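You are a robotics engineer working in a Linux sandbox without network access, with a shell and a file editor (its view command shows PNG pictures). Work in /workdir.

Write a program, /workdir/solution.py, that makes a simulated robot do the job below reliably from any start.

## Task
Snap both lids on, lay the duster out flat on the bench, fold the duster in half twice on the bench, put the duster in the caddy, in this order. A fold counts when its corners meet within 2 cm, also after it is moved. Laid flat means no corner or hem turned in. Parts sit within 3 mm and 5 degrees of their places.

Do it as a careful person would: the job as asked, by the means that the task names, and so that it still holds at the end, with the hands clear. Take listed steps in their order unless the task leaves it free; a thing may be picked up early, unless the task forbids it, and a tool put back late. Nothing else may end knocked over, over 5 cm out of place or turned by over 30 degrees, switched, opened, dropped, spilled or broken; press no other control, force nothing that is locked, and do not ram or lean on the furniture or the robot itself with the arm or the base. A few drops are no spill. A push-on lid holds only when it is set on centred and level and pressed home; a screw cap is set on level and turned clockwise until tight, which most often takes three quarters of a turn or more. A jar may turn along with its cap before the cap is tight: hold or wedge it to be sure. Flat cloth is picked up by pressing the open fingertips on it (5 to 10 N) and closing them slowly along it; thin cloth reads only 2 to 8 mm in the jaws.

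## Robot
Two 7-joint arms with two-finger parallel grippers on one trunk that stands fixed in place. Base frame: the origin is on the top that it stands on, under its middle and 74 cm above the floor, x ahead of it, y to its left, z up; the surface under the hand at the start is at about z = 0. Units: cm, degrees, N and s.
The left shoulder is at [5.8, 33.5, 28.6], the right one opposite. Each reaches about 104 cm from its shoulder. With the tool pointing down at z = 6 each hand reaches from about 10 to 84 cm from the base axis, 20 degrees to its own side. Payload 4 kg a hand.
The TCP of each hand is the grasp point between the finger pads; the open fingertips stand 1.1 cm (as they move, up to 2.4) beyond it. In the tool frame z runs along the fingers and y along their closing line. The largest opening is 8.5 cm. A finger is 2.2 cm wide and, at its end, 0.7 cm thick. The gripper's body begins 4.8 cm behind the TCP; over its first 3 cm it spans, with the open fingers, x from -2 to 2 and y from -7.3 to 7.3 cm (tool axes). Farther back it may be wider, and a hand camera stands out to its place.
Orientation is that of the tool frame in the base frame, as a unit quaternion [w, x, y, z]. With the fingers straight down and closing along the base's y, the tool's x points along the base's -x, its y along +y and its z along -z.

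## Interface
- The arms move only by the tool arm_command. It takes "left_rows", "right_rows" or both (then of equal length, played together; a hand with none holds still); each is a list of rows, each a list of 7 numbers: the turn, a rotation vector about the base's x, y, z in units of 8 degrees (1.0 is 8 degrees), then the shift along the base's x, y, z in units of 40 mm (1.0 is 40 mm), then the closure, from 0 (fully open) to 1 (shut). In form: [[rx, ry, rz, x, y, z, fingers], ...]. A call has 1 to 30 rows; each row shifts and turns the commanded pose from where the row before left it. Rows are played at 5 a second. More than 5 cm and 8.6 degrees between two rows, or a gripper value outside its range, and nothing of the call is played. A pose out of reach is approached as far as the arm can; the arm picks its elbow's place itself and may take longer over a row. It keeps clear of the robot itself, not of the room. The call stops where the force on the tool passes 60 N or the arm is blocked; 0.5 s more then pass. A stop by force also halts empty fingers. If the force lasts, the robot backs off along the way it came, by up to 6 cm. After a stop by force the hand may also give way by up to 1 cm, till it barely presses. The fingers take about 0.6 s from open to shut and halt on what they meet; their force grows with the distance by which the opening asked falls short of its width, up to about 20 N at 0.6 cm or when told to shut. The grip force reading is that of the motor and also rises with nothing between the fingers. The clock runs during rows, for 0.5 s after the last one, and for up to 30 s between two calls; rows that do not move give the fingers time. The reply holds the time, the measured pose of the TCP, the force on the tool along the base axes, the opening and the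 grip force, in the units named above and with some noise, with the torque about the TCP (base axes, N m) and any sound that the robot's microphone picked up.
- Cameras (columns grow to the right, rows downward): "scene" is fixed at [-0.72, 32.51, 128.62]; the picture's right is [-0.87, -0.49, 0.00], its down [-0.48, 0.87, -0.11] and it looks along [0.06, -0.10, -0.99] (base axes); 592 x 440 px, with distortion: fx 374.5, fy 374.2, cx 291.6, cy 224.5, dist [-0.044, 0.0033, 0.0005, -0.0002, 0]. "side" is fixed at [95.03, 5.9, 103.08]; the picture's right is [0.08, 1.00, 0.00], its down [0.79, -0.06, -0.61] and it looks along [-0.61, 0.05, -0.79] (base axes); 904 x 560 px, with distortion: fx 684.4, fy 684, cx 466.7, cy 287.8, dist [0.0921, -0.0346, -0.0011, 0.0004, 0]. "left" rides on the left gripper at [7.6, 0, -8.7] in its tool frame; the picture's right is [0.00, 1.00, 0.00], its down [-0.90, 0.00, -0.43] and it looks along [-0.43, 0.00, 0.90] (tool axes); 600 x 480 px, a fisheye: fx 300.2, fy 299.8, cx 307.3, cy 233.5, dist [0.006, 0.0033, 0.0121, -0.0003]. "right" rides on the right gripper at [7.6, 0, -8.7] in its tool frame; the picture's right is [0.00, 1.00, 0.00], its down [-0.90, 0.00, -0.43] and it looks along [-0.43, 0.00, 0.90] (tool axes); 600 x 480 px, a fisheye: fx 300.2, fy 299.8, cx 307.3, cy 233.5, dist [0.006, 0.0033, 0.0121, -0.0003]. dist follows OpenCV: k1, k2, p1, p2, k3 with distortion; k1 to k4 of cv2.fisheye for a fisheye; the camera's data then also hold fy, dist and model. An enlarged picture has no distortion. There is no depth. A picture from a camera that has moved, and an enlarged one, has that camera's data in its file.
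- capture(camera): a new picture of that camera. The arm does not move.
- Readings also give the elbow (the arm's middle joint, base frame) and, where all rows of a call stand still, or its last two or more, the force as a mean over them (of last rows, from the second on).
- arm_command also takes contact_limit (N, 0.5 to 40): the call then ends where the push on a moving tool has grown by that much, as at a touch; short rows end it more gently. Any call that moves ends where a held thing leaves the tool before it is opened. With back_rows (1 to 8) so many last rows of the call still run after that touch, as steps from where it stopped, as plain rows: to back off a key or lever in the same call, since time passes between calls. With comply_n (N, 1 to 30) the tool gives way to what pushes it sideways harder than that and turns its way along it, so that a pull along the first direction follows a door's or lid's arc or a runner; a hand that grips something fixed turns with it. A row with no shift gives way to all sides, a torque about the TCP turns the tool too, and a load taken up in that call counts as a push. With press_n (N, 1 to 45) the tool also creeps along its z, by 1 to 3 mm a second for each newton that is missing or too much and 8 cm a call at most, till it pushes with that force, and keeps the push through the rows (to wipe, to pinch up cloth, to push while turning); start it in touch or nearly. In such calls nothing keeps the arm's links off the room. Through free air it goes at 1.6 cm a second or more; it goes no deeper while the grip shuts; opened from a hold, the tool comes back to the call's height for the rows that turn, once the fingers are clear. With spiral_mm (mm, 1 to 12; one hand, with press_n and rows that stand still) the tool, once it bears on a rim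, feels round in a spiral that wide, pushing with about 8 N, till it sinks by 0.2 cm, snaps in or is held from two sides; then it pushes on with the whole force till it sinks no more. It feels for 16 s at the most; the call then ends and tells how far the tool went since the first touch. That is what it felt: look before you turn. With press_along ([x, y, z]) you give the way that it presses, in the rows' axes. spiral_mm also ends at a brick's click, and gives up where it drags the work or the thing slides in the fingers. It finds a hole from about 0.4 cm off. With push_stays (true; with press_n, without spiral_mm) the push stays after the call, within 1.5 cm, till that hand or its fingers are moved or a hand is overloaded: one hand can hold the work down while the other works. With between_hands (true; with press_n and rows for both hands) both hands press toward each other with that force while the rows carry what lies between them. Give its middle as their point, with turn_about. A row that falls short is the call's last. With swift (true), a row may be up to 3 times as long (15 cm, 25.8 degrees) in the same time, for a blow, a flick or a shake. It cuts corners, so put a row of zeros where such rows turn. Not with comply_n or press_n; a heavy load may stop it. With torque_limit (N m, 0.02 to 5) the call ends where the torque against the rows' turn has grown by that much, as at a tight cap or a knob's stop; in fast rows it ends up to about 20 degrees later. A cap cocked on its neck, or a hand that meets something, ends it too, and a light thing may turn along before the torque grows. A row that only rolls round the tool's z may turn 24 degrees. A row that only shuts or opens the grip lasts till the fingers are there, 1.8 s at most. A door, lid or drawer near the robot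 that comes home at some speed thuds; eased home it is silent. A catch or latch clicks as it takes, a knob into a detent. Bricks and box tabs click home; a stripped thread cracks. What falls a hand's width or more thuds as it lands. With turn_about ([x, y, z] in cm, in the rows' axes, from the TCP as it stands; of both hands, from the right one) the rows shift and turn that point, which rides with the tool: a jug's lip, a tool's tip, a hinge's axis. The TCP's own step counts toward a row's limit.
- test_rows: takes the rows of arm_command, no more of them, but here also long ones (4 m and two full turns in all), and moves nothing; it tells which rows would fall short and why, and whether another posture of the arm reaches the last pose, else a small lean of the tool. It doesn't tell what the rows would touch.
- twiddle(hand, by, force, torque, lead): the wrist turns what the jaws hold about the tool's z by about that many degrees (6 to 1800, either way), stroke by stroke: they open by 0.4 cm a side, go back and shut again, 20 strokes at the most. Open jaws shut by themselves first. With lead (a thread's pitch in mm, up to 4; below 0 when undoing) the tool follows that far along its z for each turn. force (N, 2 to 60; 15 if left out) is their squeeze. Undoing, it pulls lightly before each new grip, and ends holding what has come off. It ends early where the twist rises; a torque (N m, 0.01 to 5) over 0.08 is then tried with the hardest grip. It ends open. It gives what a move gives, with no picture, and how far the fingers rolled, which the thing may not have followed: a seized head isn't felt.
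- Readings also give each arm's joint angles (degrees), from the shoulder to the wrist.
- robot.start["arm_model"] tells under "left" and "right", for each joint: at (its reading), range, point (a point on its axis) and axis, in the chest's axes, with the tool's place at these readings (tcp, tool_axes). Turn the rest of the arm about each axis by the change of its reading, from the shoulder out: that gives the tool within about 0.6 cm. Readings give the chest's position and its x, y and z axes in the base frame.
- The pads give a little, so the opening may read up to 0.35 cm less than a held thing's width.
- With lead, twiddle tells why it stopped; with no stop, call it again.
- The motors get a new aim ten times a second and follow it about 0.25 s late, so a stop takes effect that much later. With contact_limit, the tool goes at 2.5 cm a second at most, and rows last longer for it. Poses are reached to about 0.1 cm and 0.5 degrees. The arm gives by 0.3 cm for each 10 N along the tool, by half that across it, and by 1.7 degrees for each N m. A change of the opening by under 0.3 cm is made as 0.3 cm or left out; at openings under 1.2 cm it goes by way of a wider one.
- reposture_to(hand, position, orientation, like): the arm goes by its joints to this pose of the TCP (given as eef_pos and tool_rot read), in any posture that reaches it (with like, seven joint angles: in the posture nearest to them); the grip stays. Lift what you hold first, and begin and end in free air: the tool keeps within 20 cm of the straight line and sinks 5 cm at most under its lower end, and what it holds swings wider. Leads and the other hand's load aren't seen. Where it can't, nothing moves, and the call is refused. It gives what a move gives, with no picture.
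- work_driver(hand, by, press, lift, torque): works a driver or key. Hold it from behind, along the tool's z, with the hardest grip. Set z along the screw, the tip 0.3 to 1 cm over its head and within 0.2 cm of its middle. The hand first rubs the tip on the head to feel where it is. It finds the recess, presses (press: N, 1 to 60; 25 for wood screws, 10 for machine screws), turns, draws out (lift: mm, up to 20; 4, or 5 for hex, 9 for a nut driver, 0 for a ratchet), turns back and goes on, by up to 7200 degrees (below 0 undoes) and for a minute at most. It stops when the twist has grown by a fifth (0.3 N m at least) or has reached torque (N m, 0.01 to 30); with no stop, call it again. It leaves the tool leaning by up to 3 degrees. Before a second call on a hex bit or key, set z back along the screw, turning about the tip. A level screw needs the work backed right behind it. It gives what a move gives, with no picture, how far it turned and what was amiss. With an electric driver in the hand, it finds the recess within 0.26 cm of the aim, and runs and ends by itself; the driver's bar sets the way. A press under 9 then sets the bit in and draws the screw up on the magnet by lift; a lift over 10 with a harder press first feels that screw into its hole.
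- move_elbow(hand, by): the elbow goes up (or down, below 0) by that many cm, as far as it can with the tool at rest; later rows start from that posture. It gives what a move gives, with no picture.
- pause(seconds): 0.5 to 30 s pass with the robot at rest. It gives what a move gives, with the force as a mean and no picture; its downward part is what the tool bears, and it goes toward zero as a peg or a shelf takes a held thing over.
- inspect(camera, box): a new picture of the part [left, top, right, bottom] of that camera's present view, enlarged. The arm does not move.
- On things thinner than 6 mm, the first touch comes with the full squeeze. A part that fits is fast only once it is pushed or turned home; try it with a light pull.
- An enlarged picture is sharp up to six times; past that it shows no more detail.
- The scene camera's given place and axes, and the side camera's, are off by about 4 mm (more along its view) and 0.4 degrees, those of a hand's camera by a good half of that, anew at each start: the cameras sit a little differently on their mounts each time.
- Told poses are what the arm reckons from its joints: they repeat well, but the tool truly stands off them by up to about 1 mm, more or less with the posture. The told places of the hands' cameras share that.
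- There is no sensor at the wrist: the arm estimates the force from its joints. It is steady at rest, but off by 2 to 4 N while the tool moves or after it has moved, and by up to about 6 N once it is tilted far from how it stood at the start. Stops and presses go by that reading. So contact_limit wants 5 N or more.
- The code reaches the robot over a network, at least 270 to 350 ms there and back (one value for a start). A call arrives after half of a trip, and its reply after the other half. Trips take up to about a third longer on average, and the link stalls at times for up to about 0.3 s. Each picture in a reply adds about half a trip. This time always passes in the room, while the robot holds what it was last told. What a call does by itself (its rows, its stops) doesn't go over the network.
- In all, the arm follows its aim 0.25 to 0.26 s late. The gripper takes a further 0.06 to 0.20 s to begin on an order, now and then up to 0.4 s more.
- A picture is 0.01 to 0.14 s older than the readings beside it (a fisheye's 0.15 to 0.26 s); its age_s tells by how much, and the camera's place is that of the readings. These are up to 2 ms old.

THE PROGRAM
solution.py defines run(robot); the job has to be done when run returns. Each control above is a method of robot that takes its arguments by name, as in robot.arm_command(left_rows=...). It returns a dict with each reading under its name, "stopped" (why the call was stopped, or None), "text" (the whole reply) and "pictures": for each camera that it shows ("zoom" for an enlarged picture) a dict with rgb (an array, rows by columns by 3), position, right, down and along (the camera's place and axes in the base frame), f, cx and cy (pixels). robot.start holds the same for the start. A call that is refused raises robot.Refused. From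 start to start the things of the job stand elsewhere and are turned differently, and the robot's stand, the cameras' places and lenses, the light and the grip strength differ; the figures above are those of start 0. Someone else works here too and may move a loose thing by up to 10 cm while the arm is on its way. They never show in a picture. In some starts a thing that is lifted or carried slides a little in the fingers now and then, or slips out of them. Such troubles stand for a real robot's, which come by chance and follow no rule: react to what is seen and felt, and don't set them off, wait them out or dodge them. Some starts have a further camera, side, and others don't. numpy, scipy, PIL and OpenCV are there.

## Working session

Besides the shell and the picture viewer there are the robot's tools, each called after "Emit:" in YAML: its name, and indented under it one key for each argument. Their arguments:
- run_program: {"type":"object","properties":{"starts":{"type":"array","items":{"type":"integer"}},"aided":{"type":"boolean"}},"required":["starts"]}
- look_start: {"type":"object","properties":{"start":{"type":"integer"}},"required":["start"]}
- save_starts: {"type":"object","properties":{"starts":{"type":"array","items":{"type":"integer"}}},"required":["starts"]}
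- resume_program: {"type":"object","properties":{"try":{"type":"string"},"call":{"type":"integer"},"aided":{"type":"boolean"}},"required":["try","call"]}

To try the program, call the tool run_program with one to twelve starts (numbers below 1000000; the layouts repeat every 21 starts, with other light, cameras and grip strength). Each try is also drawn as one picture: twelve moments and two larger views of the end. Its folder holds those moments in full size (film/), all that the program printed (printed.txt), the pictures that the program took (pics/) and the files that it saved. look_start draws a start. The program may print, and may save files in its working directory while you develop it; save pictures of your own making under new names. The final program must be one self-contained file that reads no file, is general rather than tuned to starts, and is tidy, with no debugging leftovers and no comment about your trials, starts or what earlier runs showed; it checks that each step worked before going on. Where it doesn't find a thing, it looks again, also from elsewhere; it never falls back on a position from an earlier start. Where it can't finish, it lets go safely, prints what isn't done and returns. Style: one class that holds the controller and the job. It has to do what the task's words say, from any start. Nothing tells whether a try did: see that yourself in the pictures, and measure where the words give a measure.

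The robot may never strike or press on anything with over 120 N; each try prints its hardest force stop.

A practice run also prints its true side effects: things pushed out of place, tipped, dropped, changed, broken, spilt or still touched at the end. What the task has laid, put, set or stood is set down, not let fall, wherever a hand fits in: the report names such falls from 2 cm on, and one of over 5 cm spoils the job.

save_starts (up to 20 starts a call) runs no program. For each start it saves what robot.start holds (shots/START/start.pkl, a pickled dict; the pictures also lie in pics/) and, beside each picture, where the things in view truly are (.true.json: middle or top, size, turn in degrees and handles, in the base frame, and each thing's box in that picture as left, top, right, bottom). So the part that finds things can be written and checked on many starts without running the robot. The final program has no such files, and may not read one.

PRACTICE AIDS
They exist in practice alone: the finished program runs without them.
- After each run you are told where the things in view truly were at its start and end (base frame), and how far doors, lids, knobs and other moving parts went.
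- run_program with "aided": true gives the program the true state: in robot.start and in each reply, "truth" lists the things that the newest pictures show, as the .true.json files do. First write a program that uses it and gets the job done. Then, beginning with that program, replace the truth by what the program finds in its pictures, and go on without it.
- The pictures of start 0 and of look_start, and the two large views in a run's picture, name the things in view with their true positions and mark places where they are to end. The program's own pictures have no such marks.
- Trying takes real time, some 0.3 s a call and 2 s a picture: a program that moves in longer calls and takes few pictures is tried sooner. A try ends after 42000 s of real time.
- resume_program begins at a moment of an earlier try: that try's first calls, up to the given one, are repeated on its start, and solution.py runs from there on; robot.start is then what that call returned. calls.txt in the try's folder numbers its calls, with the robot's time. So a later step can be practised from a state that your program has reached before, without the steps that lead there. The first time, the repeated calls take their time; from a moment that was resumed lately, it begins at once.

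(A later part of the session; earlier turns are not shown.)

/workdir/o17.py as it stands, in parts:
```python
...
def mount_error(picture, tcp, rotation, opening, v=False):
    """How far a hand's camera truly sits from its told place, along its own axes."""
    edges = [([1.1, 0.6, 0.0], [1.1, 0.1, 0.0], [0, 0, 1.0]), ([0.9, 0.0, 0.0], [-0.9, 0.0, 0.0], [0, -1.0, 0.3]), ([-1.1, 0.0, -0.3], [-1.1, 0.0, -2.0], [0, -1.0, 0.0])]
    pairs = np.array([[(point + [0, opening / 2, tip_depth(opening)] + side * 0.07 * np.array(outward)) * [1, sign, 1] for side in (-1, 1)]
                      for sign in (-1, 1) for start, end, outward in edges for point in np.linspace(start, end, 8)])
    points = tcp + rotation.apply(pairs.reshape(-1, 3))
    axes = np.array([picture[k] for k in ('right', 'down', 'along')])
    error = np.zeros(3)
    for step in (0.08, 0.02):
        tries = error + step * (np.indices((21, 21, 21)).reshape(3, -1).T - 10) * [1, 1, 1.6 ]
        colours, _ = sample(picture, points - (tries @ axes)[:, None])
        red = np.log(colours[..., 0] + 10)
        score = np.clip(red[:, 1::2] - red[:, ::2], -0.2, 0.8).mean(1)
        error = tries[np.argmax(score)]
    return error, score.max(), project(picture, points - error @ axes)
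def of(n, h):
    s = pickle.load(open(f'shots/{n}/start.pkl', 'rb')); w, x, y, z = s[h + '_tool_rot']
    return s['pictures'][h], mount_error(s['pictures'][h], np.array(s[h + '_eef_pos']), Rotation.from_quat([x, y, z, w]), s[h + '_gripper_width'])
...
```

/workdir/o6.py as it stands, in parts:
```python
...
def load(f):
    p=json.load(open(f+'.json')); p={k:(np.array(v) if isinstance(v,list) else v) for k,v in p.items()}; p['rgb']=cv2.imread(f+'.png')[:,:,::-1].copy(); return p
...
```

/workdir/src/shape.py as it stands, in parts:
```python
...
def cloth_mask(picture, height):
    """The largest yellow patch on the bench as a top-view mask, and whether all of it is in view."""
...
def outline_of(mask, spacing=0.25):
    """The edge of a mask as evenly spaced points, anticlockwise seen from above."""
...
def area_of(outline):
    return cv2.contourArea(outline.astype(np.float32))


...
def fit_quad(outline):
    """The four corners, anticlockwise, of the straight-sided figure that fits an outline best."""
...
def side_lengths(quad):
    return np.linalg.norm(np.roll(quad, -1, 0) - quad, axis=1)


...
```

View /workdir/v/m.png

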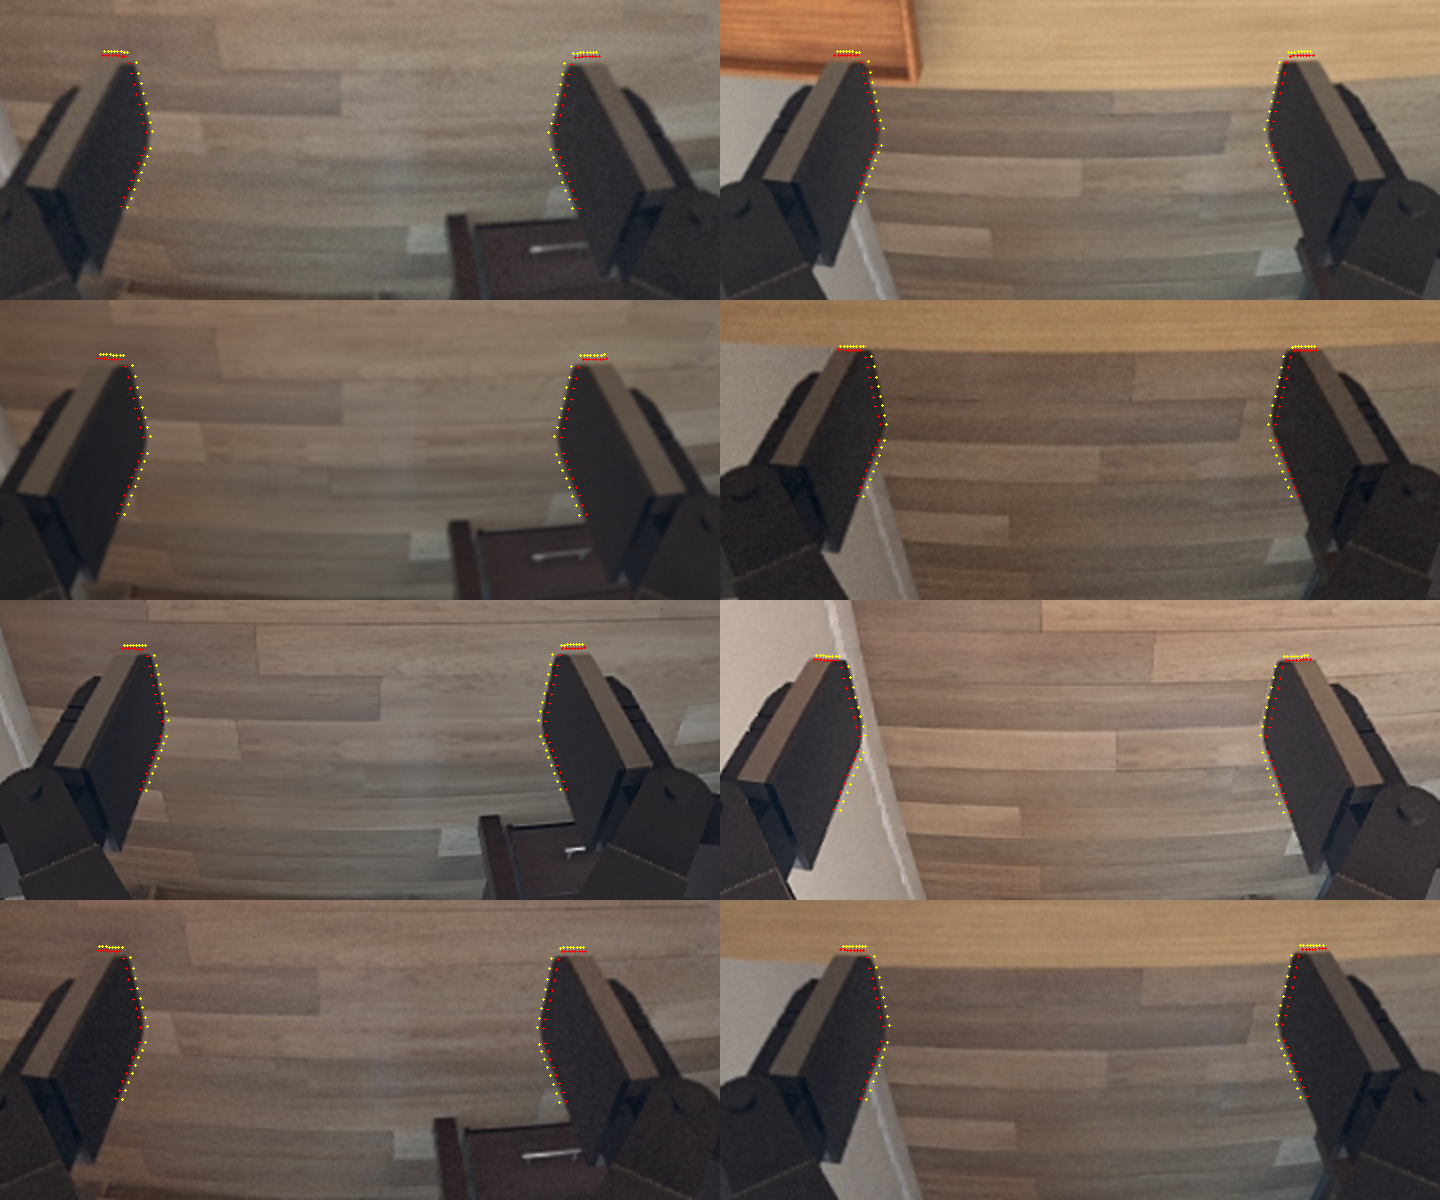

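```bash
cd /workdir && sed -i 's/edges = \[(\[1.1, 0.6, 0.0\], \[1.1, 0.1, 0.0\], \[0, 0, 1.0\]), /edges = [/; s/(\[0.9, 0.0, 0.0\], \[-0.9, 0.0, 0.0\], \[0, -1.0, 0.3\])/([0.9, 0.0, 0.0], [-0.9, 0.0, 0.0], [0, -1.0, 0.0])/; s/np.linspace(start, end, 8)/np.linspace(start, end, 12)/' o17.py && python3 o17.py | tail -1 && cat > o15.py <<'E'
import pickle,glob,numpy as np,solution as S,sys,o17
for d in sorted(glob.glob('runs/069_start*')):
    n=int(d[-2:]); s=f'{n}: '
    for f in sorted(glob.glob(d+'/v*_flat.pkl'))[:2]:
        p=pickle.load(open(f,'rb')); c=np.array(p['truth'][0]['own_corners'])[:,:2]; pic=p['pic']
        if n<40: e=o17.of(n,'left')[1][0]
        else: continue
        s+=f' e {e.round(2)}'
        for k in (0,1):
            pc=dict(pic); pc['position']=np.array(pic['position'])+k*e@np.array([pic[a] for a in ('right','down','along')])
            o=S.outline_of(S.cloth_mask(pc,0.2)[0]); q=S.fit_quad(o)
            c=np.array([c[np.argmin(np.linalg.norm(c-x,axis=1))] for x in q])
            s+=f' | a{S.area_of(o):.0f} side {S.side_lengths(q).mean():.2f} shift {np.median(q-c,0).round(2)}'
        s+='\n    '
    print(s)
E
python3 o15.py
```

```text
[0.0235  0.04075 0.0404 ] [0.17477915 0.15051391 0.30966278]
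21:  e [ 0.32 -0.02 -0.06] | a991 side 31.54 shift [0.17 0.46] | a993 side 31.58 shift [0.21 0.12]
     e [ 0.32 -0.02 -0.06] | a985 side 31.46 shift [0.41 0.19] | a988 side 31.48 shift [ 0.42 -0.21]
    
22:  e [ 0.04 -0.02  0.45] | a1006 side 31.75 shift [0.36 0.31] | a987 side 31.43 shift [0.23 0.25]
     e [ 0.04 -0.02  0.45] | a1015 side 31.88 shift [0.5  0.33] | a996 side 31.58 shift [0.37 0.32]
    
25:  e [-0.08 -0.28  0.16] | a997 side 31.61 shift [0.12 0.07] | a985 side 31.43 shift [0.38 0.14]
    
26:  e [ 0.04 -0.08  0.7 ] | a1025 side 32.04 shift [0.45 0.29] | a993 side 31.54 shift [0.36 0.27]
     e [ 0.04 -0.08  0.7 ] | a1026 side 32.04 shift [0.66 0.07] | a994 side 31.55 shift [0.61 0.05]
    
27:  e [ 0.2  -0.06 -0.16] | a987 side 31.47 shift [0.35 0.02] | a993 side 31.56 shift [ 0.41 -0.17]
    
29:  e [ 0.24 -0.06  0.26] | a1001 side 31.65 shift [0.39 0.38] | a989 side 31.45 shift [0.27 0.11]
    
32:  e [-0.14  0.1  -0.32] | a976 side 31.29 shift [0.08 0.27] | a990 side 31.51 shift [-0.02  0.37]
    
34:  e [ 0.08  0.02 -0.42] | a970 side 31.18 shift [0.34 0.23] | a987 side 31.42 shift [0.49 0.14]
    
35:  e [ 0.22  0.04 -0.38] | a981 side 31.36 shift [ 0.34 -0.  ] | a999 side 31.65 shift [ 0.49 -0.18]
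    
36:  e [ 0.08  0.04 -0.06] | a985 side 31.39 shift [ 0.4  -0.14] | a987 side 31.44 shift [ 0.4  -0.21]
     e [ 0.08  0.04 -0.06] | a988 side 31.47 shift [ 0.42 -0.12] | a991 side 31.54 shift [ 0.4  -0.19]
    
38:  e [0.38 0.06 0.26] | a1000 side 31.63 shift [0.36 0.67] | a991 side 31.49 shift [0.25 0.32]
    
41: 
```

```bash
cd /workdir && grep -h "^EDGE" runs/06[789]_start*/log.txt | awk '{print $NF}' | sort -n | tr '\n' ' '; echo; grep -h "^EDGE" runs/069_start*/log.txt | cut -c1-100; grep -n "Caddy gone at hang" -B3 runs/069_start22/log.txt runs/069_start36/log.txt | cut -c1-200; ls runs/069_start22/pics | head -100 | tr '\n' ' '
```

```text
-2.0 -1.9 -1.5 -0.7 -0.7 -0.5 -0.5 -0.2 -0.2 -0.2 -0.2 -0.2 -0.1 -0.1 -0.0 0.0 0.0 0.1 0.1 0.1 0.2 0.2 0.2 0.3 0.4 0.4 0.4 0.4 0.5 0.5 0.5 0.7 0.8 0.8 0.8 1.4 
EDGE seen [ 56.22 -46.48] felt 56.45 [ 1.3 -0.9 -0.9] wall 0.2
EDGE seen [ 56.68 -56.82] felt 56.5 [ 2.8 -0.2 -0.6] wall -0.1
EDGE seen [ 56.22 -47.23] felt 56.55 [-1.4  1.2 -1. ] wall -0.5
EDGE seen [ 57.12 -46.93] felt 56.45 [ 1.9 -0.7  1.6] wall -0.2
EDGE seen [ 56.38 -46.48] felt 56.53 [-0.2 -2.3  0.5] wall 0.2
EDGE seen [ 56.52 -46.62] felt 56.5 [ 2.1 -0.9 -0.7] wall -1.5
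EDGE seen [ 56.08 -46.32] felt 56.4 [1.3 1.3 0.3] wall 0.4
EDGE seen [ 56.38 -55.92] felt 56.52 [-0.8 -0.2  2.3] wall 0.8
EDGE seen [ 56.38 -56.23] felt 56.53 [0.2 0.5 1.2] wall 0.5
EDGE seen [ 56.52 -56.68] felt 56.51 [ 1.3  0.6 -0.7] wall 0.0
EDGE seen [ 56.82 -46.03] felt 56.49 [ 2.5 -0.3 -1.4] wall 0.7
EDGE seen [ 56.38 -46.62] felt 56.5 [ 4.   0.6 -0.9] wall 0.1
runs/069_start22/log.txt-256-PINCH scoop 0 [0.4, 0.43] [-6, -6]
runs/069_start22/log.txt-257-  . t=540.5 (977s) L [31.8, -18.8, 24.7] y-91 l10 F[2, 0, -1] w0.4 g23.2 R [32.2, -31.2, 24.6] y-271 l10 F[-1, -2, 0] w0.43 g24.9 
runs/069_start22/log.txt-258-GAPS hang along [-0.1 -0.   0.   0.1] across [-0.1 -0.3  0.4  0. ] z [24.6 24.3 24.6 24.3] top 24.6 max 0.8
runs/069_start22/log.txt:259:NOTE Caddy gone at hang
--
runs/069_start36/log.txt-439-  . t=925.0 (1862s) L [26.6, -25.2, 24.6] y-102 l7 F[0, 2, -1] w0.39 g29.9 R [24.6, -37.4, 24.7] y-282 l11 F[1, 1, 0] w0.39 g28.9 
runs/069_start36/log.txt-440-  . t=926.1 (1866s) L [26.6, -25.2, 24.6] y-102 l7 F[0, 2, -1] w0.39 g29.7 R [24.6, -37.4, 24.7] y-282 l11 F[1, 1, 0] w0.39 g29.7 
runs/069_start36/log.txt-441-GAPS hang along [-0.1  0.   0.1  0.1] across [-0.2  0.2 -0.  -0. ] z [24.8 24.8 24.6 24.3] top 24.8 max 0.5
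runs/069_start36/log.txt:442:NOTE Caddy gone at hang
--
runs/069_start36/log.txt-1030-  . t=2190.8 (4721s) L [26.6, -25.2, 24.7] y-102 l10 F[1, 2, 1] w0.39 g24.3 R [24.6, -37.5, 24.6] y-282 l10 F[1, 2, -1] w0.48 g23.1 
runs/069_start36/log.txt-1031-  . t=2191.8 (4725s) L [26.6, -25.2, 24.7] y-102 l10 F[1, 2, 1] w0.39 g24.5 R [24.6, -37.5, 24.6] y-282 l10 F[1, 2, -1] w0.48 g23.8 
runs/069_start36/log.txt-1032-GAPS hang along [-0.  -0.2 -0.   0.3] across [-0.5  0.1 -0.   0.5] z [23.2 24.5 24.7 24.8] top 24.8 max 1.9
runs/069_start36/log.txt:1033:NOTE Caddy gone at hang
--
runs/069_start36/log.txt-1360-  . t=2884.8 (6612s) L [26.7, -25.3, 24.6] y-102 l7 F[1, 2, 0] w0.45 g19.1 R [24.7, -37.3, 24.7] y-282 l11 F[1, 1, 0] w0.45 g26.5 
runs/069_start36/log.txt-1361-  . t=2885.8 (6618s) L [26.7, -25.3, 24.6] y-102 l7 F[1, 2, 0] w0.45 g19.2 R [24.7, -37.3, 24.7] y-282 l11 F[1, 1, 0] w0.45 g26.8 
runs/069_start36/log.txt-1362-GAPS hang along [-0.   0.   0.1 -0.1] across [ 0.1 -0.2 -0.2  0.4] z [24.3 24.2 24.1 24.1] top 24.7 max 0.6
runs/069_start36/log.txt:1363:NOTE Caddy gone at hang
000_left.json 000_left.png 000_right.json 000_right.png 000_scene.json 000_scene.png 000_side.json 000_side.png 006_left.json 006_left.png 016_right.json 016_right.png 020_right.json 020_right.png 027_right.json 027_right.png 041_right.json 041_right.png 044_right.json 044_right.png 051_right.json 051_right.png 064_right.json 064_right.png 066_left.json 066_left.png 081_left.json 081_left.png 095_left.json 095_left.png 111_left.json 111_left.png 132_left.json 132_left.png 140_left.json 140_left.png 141_right.json 141_right.png 154_left.json 154_left.png 160_left.json 160_left.png 163_left.json 163_left.png 164_right.json 164_right.png 168_left.json 168_left.png 169_right.json 169_right.png 176_left.json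 176_left.png 186_left.json 186_left.png 189_left.json 189_left.png 190_right.json 190_right.png 194_left.json 194_left.png 195_right.json 195_right.png 202_left.json 202_left.png 213_left.json 213_left.png 220_right.json 220_right.png 224_left.json 224_left.png 236_left.json 236_left.png 253_left.json 253_left.png 259_left.json 259_left.png 260_right.json 260_right.png 266_left.json 266_left.png 268_right.json 268_right.png 270_right.json 270_right.png 276_left.json 276_left.png 292_left.json 292_left.png 299_left.json 299_left.png 300_right.json 300_right.png 305_left.json 305_left.png 312_left.json 312_left.png 330_left.json 330_left.png 336_left.json 336_left.png 
```

```bash
cd /workdir; cat mk.sh; wc -l src/*.py; ls runs | tail -5; nproc
```

```text
#!/bin/bash
cd /workdir/src; cat head.py shape.py caddy.py motion.py dev.py "$@" > ../solution.py; python3 -m py_compile ../solution.py; date
   131 src/caddy.py
   190 src/cloth.py
    93 src/dev.py
   359 src/edge.py
   141 src/head.py
   211 src/lids.py
   204 src/motion.py
   196 src/shape.py
    54 src/top.py
    23 src/y1.py
    49 src/y10.py
    50 src/y2.py
    48 src/y3.py
    46 src/y4.py
    38 src/y5.py
    37 src/y6.py
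    38 src/y7.py
    16 src/y8.py
    12 src/y9.py
  1936 total
070_start29
070_start35
070_start39
070_start4
070_start8
2
```

```bash
cd /workdir; cat src/head.py src/shape.py
```

```text
"""Two-armed job: snap both tin lids on, spread the duster, fold it twice and put it in the caddy.

Units are cm, degrees and N; places are in the robot's base frame.
"""
import itertools
import re

import cv2
import numpy as np
from scipy import ndimage, optimize
from scipy.spatial.transform import Rotation

STEPS = ('snap both lids on', 'lay the duster out flat', 'fold it in half', 'fold it in half again', 'put it in the caddy')
HANDS = ('left', 'right')
SIGN = {'left': 1, 'right': -1}
TOOL_DOWN = Rotation.from_matrix(np.diag([-1.0, 1.0, -1.0]))
UPPER_ARM, FOREARM, HAND_LENGTH = 42.1, 31.4, 30.95
SHOULDER_AHEAD, SHOULDER_ASIDE = 6.0, 33.0
WRIST_GAP, CAMERA_GAP = 18.3, 17.6
FULL_OPENING = 8.53
# Balls that enclose a hand: toward its camera, along the closing line, behind the TCP, radius.
HAND_BALLS = np.array([[7.6, 0, 9.5, 2.3], [-4.7, 0, 10, 2.6], [0, 5.3, 6, 2.0], [0, -5.3, 6, 2.0],
                       [5.5, 2.5, 18, 3.0], [5.5, -2.5, 18, 3.0], [0, 0, HAND_LENGTH, 7.5]])


def unit(vector):
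    return np.asarray(vector, float) / max(np.linalg.norm(vector), 1e-9)


def heading(degrees):
    return np.array([np.cos(np.radians(degrees)), np.sin(np.radians(degrees))])


def bearing(vector):
    return np.degrees(np.arctan2(vector[1], vector[0]))


def wrap(degrees, period=360.0):
    return (degrees + period / 2) % period - period / 2


def left_of(vector):
    return np.array([-vector[1], vector[0]])


def distance(a, b):
    return float(np.linalg.norm(np.subtract(a, b)))


def tip_depth(opening):
    """How far the fingertips stand beyond the TCP at this opening."""
    return np.sqrt(5.715 ** 2 - (opening / 2 - 0.6) ** 2) - 3.305


def tool_rotation(yaw, lean):
    """Fingers down, turned by yaw; lean (degrees, a level vector) tips the wrist that way."""
    tip = Rotation.from_rotvec([-lean[1], lean[0], 0.0], degrees=True)
    return tip * Rotation.from_euler('z', yaw, degrees=True) * TOOL_DOWN


def up_of(lean):
    """A hand's axis, from the fingertips toward the wrist, at a lean or at each of many."""
    lean = np.radians(lean)
    tilt = np.linalg.norm(lean, axis=-1, keepdims=True)
    return np.concatenate([lean * np.sinc(tilt / np.pi), np.cos(tilt)], -1)


def wrist_of(aim):
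    return aim[..., :3] + HAND_LENGTH * up_of(aim[..., 4:6])


def tilt_of(aim):
    return aim[4:6] @ heading(aim[3])


def middle_of(points):
    return np.mean(list(points), axis=0)


def tip_aims(xy, height, yaw, opening, tilts, pitches):
    """Aims that hold the fingertips at a place, tilted about their closing line and pitched along it."""
    lean = np.outer(tilts, heading(yaw)) + np.outer(pitches, heading(yaw + 90))
    up, depth = up_of(lean), tip_depth(opening)
    heel = 1.1 * np.abs(np.sin(np.radians(tilts))) + (0.75 + opening / 2) * np.abs(np.sin(np.radians(pitches)))
    return np.column_stack([xy + up[:, :2] * (depth - 0.5), height + depth * up[:, 2] + heel,
                            np.full(len(lean), yaw), lean, np.full(len(lean), opening)])


def hand_balls(aims):
    """The middles of the balls that enclose a hand, at each of these aims."""
    up = up_of(aims[:, 4:6])
    closing = np.cross(up, np.column_stack([*heading(aims[:, 3]), np.zeros(len(aims))]))
    closing /= np.linalg.norm(closing, axis=1, keepdims=True)
    return aims[:, None, :3] + HAND_BALLS[:, :3] @ np.stack([np.cross(up, closing), closing, up], 1)


def row_between(aim, goal):
    turn = tool_rotation(goal[3], goal[4:6]) * tool_rotation(aim[3], aim[4:6]).inv()
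    row = [*(turn.as_rotvec(degrees=True) / 8), *((goal[:3] - aim[:3]) / 4), np.clip(1 - goal[6] / FULL_OPENING, 0, 1)]
    return [float(value) for value in row]


def project(picture, points):
    """Pixels at which points of the base frame show in a picture."""
    offset = np.asarray(points, float) - picture['position']
    x, y, z = offset @ picture['right'], offset @ picture['down'], offset @ picture['along']
    k = picture.get('dist')
    if picture.get('model') == 'fisheye':
        radius = np.hypot(x, y) + 1e-12
        angle = np.arctan2(radius, z)
        scale = angle * np.polyval([k[3], k[2], k[1], k[0], 1.0], angle ** 2) / radius
        u, v = x * scale, y * scale
    else:
        u, v = x / np.maximum(z, 1e-3), y / np.maximum(z, 1e-3)
        if k is not None:
            r2 = np.minimum(u * u + v * v, 2.0)
            scale = np.polyval([k[4], k[1], k[0], 1.0], r2)
            u, v = (u * scale + 2 * k[2] * u * v + k[3] * (r2 + 2 * u * u),
                    v * scale + k[2] * (r2 + 2 * v * v) + 2 * k[3] * u * v)
    return np.stack([picture['cx'] + picture['f'] * u, picture['cy'] + picture.get('fy', picture['f']) * v], -1)


def sample(picture, points):
    """Colours of a picture at a grid of points, and which of the points it shows."""
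    pixels = project(picture, points).astype(np.float32)
    rows, columns = picture['rgb'].shape[:2]
    shown = (pixels[..., 0] > 1) & (pixels[..., 0] < columns - 2) & (pixels[..., 1] > 1) & (pixels[..., 1] < rows - 2)
    colours = cv2.remap(picture['rgb'].astype(np.float32), pixels[..., 0], pixels[..., 1], cv2.INTER_LINEAR)
    return colours, shown


def yellowness(colours):
    logs = np.log(colours + 4.0)
    return 2 * logs[..., 1] - logs[..., 0] - logs[..., 2]


def top_view(picture, low, high, height, step):
    """The picture redrawn from above on the level plane at this height; rows run along x."""
    x, y = np.meshgrid(np.arange(low[0], high[0], step), np.arange(low[1], high[1], step), indexing='ij')
    return sample(picture, np.stack([x, y, np.full_like(x, height)], -1))


SIDE = 31.2
LAYER = 0.12
PINCH = 4.6
GATHERED = 1.3
SCOOP_PITCH, OVERHANG, INSET, TAB = 28.0, 1.3, 1.9, 2.4
CELL = 0.15
WORK_LOW, WORK_HIGH = np.array([8.0, -62.0]), np.array([66.0, 62.0])


def cloth_mask(picture, height):
    """The largest yellow patch on the bench as a top-view mask, and whether all of it is in view."""
    colours, shown = top_view(picture, WORK_LOW, WORK_HIGH, height, CELL)
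    colours = cv2.GaussianBlur(colours, (0, 0), 0.7)
    yellow = yellowness(colours)
    warm = shown & (colours[..., 0] > 1.25 * colours[..., 2]) & (colours[..., 0] > 50) & (np.abs(yellow - 0.1) < 0.2)
    wood = np.median(yellow[warm]) if warm.any() else 0.1
    mask = ndimage.binary_opening((yellow > wood + 0.17) & shown & (colours[..., 0] > 35), iterations=1)
    labels, count = ndimage.label(ndimage.binary_closing(mask, iterations=3))
    if count == 0:
        return None, False
    mask = ndimage.binary_fill_holes(labels == 1 + np.argmax(np.bincount(labels.ravel())[1:]))
    if mask.sum() * CELL ** 2 < 50:
        return None, False
    rim = ndimage.binary_dilation(mask, iterations=5) & ~mask
    hidden = ~shown | (colours[..., 0] < 0.3 * np.median(colours[..., 0][mask]))
    return mask, (rim & hidden).sum() < 0.03 * rim.sum()


def outline_of(mask, spacing=0.25):
    """The edge of a mask as evenly spaced points, anticlockwise seen from above."""
    contour = max(cv2.findContours(mask.astype(np.uint8), cv2.RETR_EXTERNAL, cv2.CHAIN_APPROX_NONE)[0], key=len)
    points = ndimage.gaussian_filter1d(contour[:, 0, ::-1] * CELL + WORK_LOW, 1.5, axis=0, mode='wrap')
    if cv2.contourArea(points.astype(np.float32), oriented=True) < 0:
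        points = points[::-1]
    closed = np.vstack([points, points[:1]])
    along = np.r_[0, np.cumsum(np.linalg.norm(np.diff(closed, axis=0), axis=1))]
    marks = np.arange(0, along[-1], spacing)
    return np.stack([np.interp(marks, along, closed[:, axis]) for axis in (0, 1)], -1)


def area_of(outline):
    return cv2.contourArea(outline.astype(np.float32))


def tips_of(outline, reach=14):
    """The outline's convex corners, each with its place, its angle and the way into the cloth."""
    ahead, behind = np.roll(outline, -reach, 0) - outline, np.roll(outline, reach, 0) - outline
    angles = (bearing(behind.T) - bearing(ahead.T)) % 360
    tips = []
    for index in np.flatnonzero((angles == ndimage.minimum_filter1d(angles, 17, mode='wrap')) & (angles < 150)):
        inward = heading(bearing(ahead[index]) + angles[index] / 2)
        tips.append({'index': index, 'point': outline[index], 'angle': angles[index], 'inward': inward})
    return tips


def whole_edges(outline, tips, corner):
    """Pairs of tips that may lie on one hem, each after its doubt; corner is a tip known to be the cloth's own."""
    pairs = []
    for first, second in itertools.permutations(tips, 2):
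        steps = (second['index'] - first['index']) % len(outline)
        length = distance(first['point'], second['point'])
        if not 0.55 * SIDE < length < 1.25 * SIDE or steps > len(outline) / 2:
            continue
        stretch = np.roll(outline, -first['index'], 0)[:steps] - first['point']
        bow = stretch @ left_of(unit(second['point'] - first['point']))
        doubt = (max(0.0, SIDE - 1.0 - length) / 2.5 + max(0.0, length - SIDE - 0.7) / 1.0
                 + max(0.0, -bow.min() - 0.4) / 0.8 + max(0.0, bow.max() - 1.0) / 2.0)
        for tip in (first, second):
            if corner and tip['index'] == corner['index']:
                doubt -= 1.0
            else:
                doubt += max(0.0, tip['angle'] - 98) / 15 + max(0.0, 80 - tip['angle']) / 25
        pairs.append((doubt, first, second))
    return pairs


def front_hem(outline):
    """The two ends, anticlockwise, of a clean hem that faces about +x; or None."""
    pairs = [(doubt, first['point'], second['point']) for doubt, first, second in whole_edges(outline, tips_of(outline), None)
             if doubt < 1.5 and abs(bearing(second['point'] - first['point']) - 90) < 30]
    return min(pairs, key=lambda pair: pair[0])[1:] if pairs else None


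def straight_run(outline, index, sense):
    """For how many points the outline runs straight on from an index, anticlockwise (sense 1) or clockwise."""
    points = outline[(index + sense * np.arange(min(4 * int(SIDE), len(outline) // 2))) % len(outline)]
    for count in range(16, len(points)):
        off = (points[4:count] - points[4]) @ left_of(unit(points[count] - points[4]))
        if (sense * off).min() < -0.7 or (sense * off).max() > 1.1:
            return count - 6
    return len(points) - 1


def trailing_tip(outline, laid):
    """The tip that came down first as the duster was laid, which is one of its own corners."""
    return min(tips_of(outline), key=lambda tip: tip['point'] @ laid['way'] + 0.04 * abs(tip['angle'] - 85), default=None)


def hold_points(outline, laid):
    """Pairs of points to hang the duster from, anticlockwise along its outline, the most promising first.

    Best are the two ends of a hem. Next best is a corner with a point far along one of its hems.
    The side by which it was last held is left out: it may be a fold that only looks like a hem.
    """
    tips = tips_of(outline)
    tail = trailing_tip(outline, laid) if laid else None
    if laid:
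        head = (outline @ laid['way']).max()
        held = lambda tip: tip['point'] @ laid['way'] > head - (7.0 if laid['hands'] == 2 else 4.0)
    pairs = []
    for doubt, first, second in whole_edges(outline, tips, tail):
        count = held(first) + held(second) if laid else 0
        if count < (laid['hands'] if laid else 1):
            pairs.append((doubt + 1.0 * count + 1.5 * (not laid), first['point'], second['point']))
    for sense in (1, -1) if tail else ():
        run = straight_run(outline, tail['index'], sense)
        far = outline[(tail['index'] + sense * max(run - 4, 72)) % len(outline)]
        pairs.append((5.0 - run / 60, *(tail['point'], far)[::sense]))
    return [pair[1:] for pair in sorted(pairs, key=lambda pair: pair[0]) if pair[0] < (5.0 if tail else 3.0)]


def drag_tips(outline, laid, misses):
    """Tips to drag the duster by, the likeliest corner first; each miss moves on to the next."""
    tail = trailing_tip(outline, laid) if laid else None
    tips = sorted(tips_of(outline), key=lambda tip: abs(tip['angle'] - 65) - 100 * (tail is not None and tip['index'] == tail['index']))
    middle = outline.mean(axis=0)
    tips += [{'point': point, 'inward': unit(middle - point)} for point in outline[::len(outline) // 8]]
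    return tips[misses % len(tips):] + tips[:misses % len(tips)]


def pinch_spot(outline, point, yaw, opening, caution):
    """The place nearest to a point of the outline where fingers turned by yaw find enough cloth between them."""
    axes, step = np.array([heading(yaw), heading(yaw + 90)]), 0.1
    patch = np.zeros((241, 241), np.uint8)
    cv2.fillPoly(patch, [np.round((outline - point) @ axes.T / step + 120).astype(np.int32)], 1)
    cover = cv2.blur(patch.astype(np.float32), (int((2.9 + 2 * caution) / step) | 1, int((opening + 1.5 + caution) / step) | 1))
    across, along = (np.indices(patch.shape) - 120) * step
    cost = np.hypot(along, across) + 7.5 * (1 - cover) + 20 * np.maximum(0, 0.6 - cover)
    best = np.unravel_index(np.argmin(cost), cost.shape)
    return point + np.array([along[best], across[best]]) @ axes


def fit_quad(outline):
    """The four corners, anticlockwise, of the straight-sided figure that fits an outline best."""
    quad = cv2.boxPoints(cv2.minAreaRect(outline.astype(np.float32))).astype(float)
    if cv2.contourArea(quad.astype(np.float32), oriented=True) < 0:
        quad = quad[::-1]
    for band in (2.5, 1.0):
        lines = []
        for start, end in zip(quad, np.roll(quad, -1, 0)):
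            way = unit(end - start)
            along, off = (outline - start) @ way, (outline - start) @ left_of(way)
            near = (np.abs(off) < band) & (np.abs(along / distance(start, end) - 0.5) < 0.38)
            if near.sum() < 8:
                return quad
            line = cv2.fitLine(outline[near].astype(np.float32), cv2.DIST_HUBER, 0.15, 0.01, 0.01).ravel()
            normal = left_of(line[:2])
            lines.append([*normal, normal @ line[2:]])
        lines = np.array(lines, float)
        quad = np.array([np.linalg.lstsq(lines[[k - 1, k], :2], lines[[k - 1, k], 2], rcond=None)[0] for k in range(4)])
    return quad


def side_lengths(quad):
    return np.linalg.norm(np.roll(quad, -1, 0) - quad, axis=1)


def flat_faults(outline):
    """How far an outline falls short of the spread square: at its worst corner, and along its hems."""
    quad = fit_quad(outline)
    corner = max(np.linalg.norm(outline - point, axis=1).min() for point in quad)
    dent = max(cv2.pointPolygonTest(quad.astype(np.float32), (float(x), float(y)), True) for x, y in outline)
    return corner, max(dent, np.abs(side_lengths(quad) - SIDE).max())


def fold_fault(outline, layers):
    """How far the worst side of an outline is from that of the duster folded in so many layers."""
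    wanted = SIDE / 2 * np.array([1, 1, 4 / layers, 4 / layers])
    return np.abs(np.sort(side_lengths(fit_quad(outline))) - wanted).max()


def corner_of(mask, guess, outward):
    """The corner of a squarely lying cloth that is near a guess and points outward (the signs of x and y); or the guess."""
    offsets = (guess - np.argwhere(mask) * CELL - WORK_LOW) * outward
    offsets = offsets[(np.abs(offsets - 2.0) < 5.5).all(1)]
    found = []
    for axis in (0, 1):
        edges = [offsets[np.abs(offsets[:, 1 - axis] - across) < 0.3, axis].min(initial=9.0) for across in (1.5, 2.2, 2.9, 3.6, 4.3)]
        found.append(np.median(edges) + 0.1)
    return guess - outward * np.where(np.abs(found) < 3.0, found, 0.0)


def overhang_of(length):
    """How far cloth of this length is to jut over the edge; the short, twice folded duster is stiffer."""
    return OVERHANG + 0.6 * (length < 0.6 * SIDE)
```

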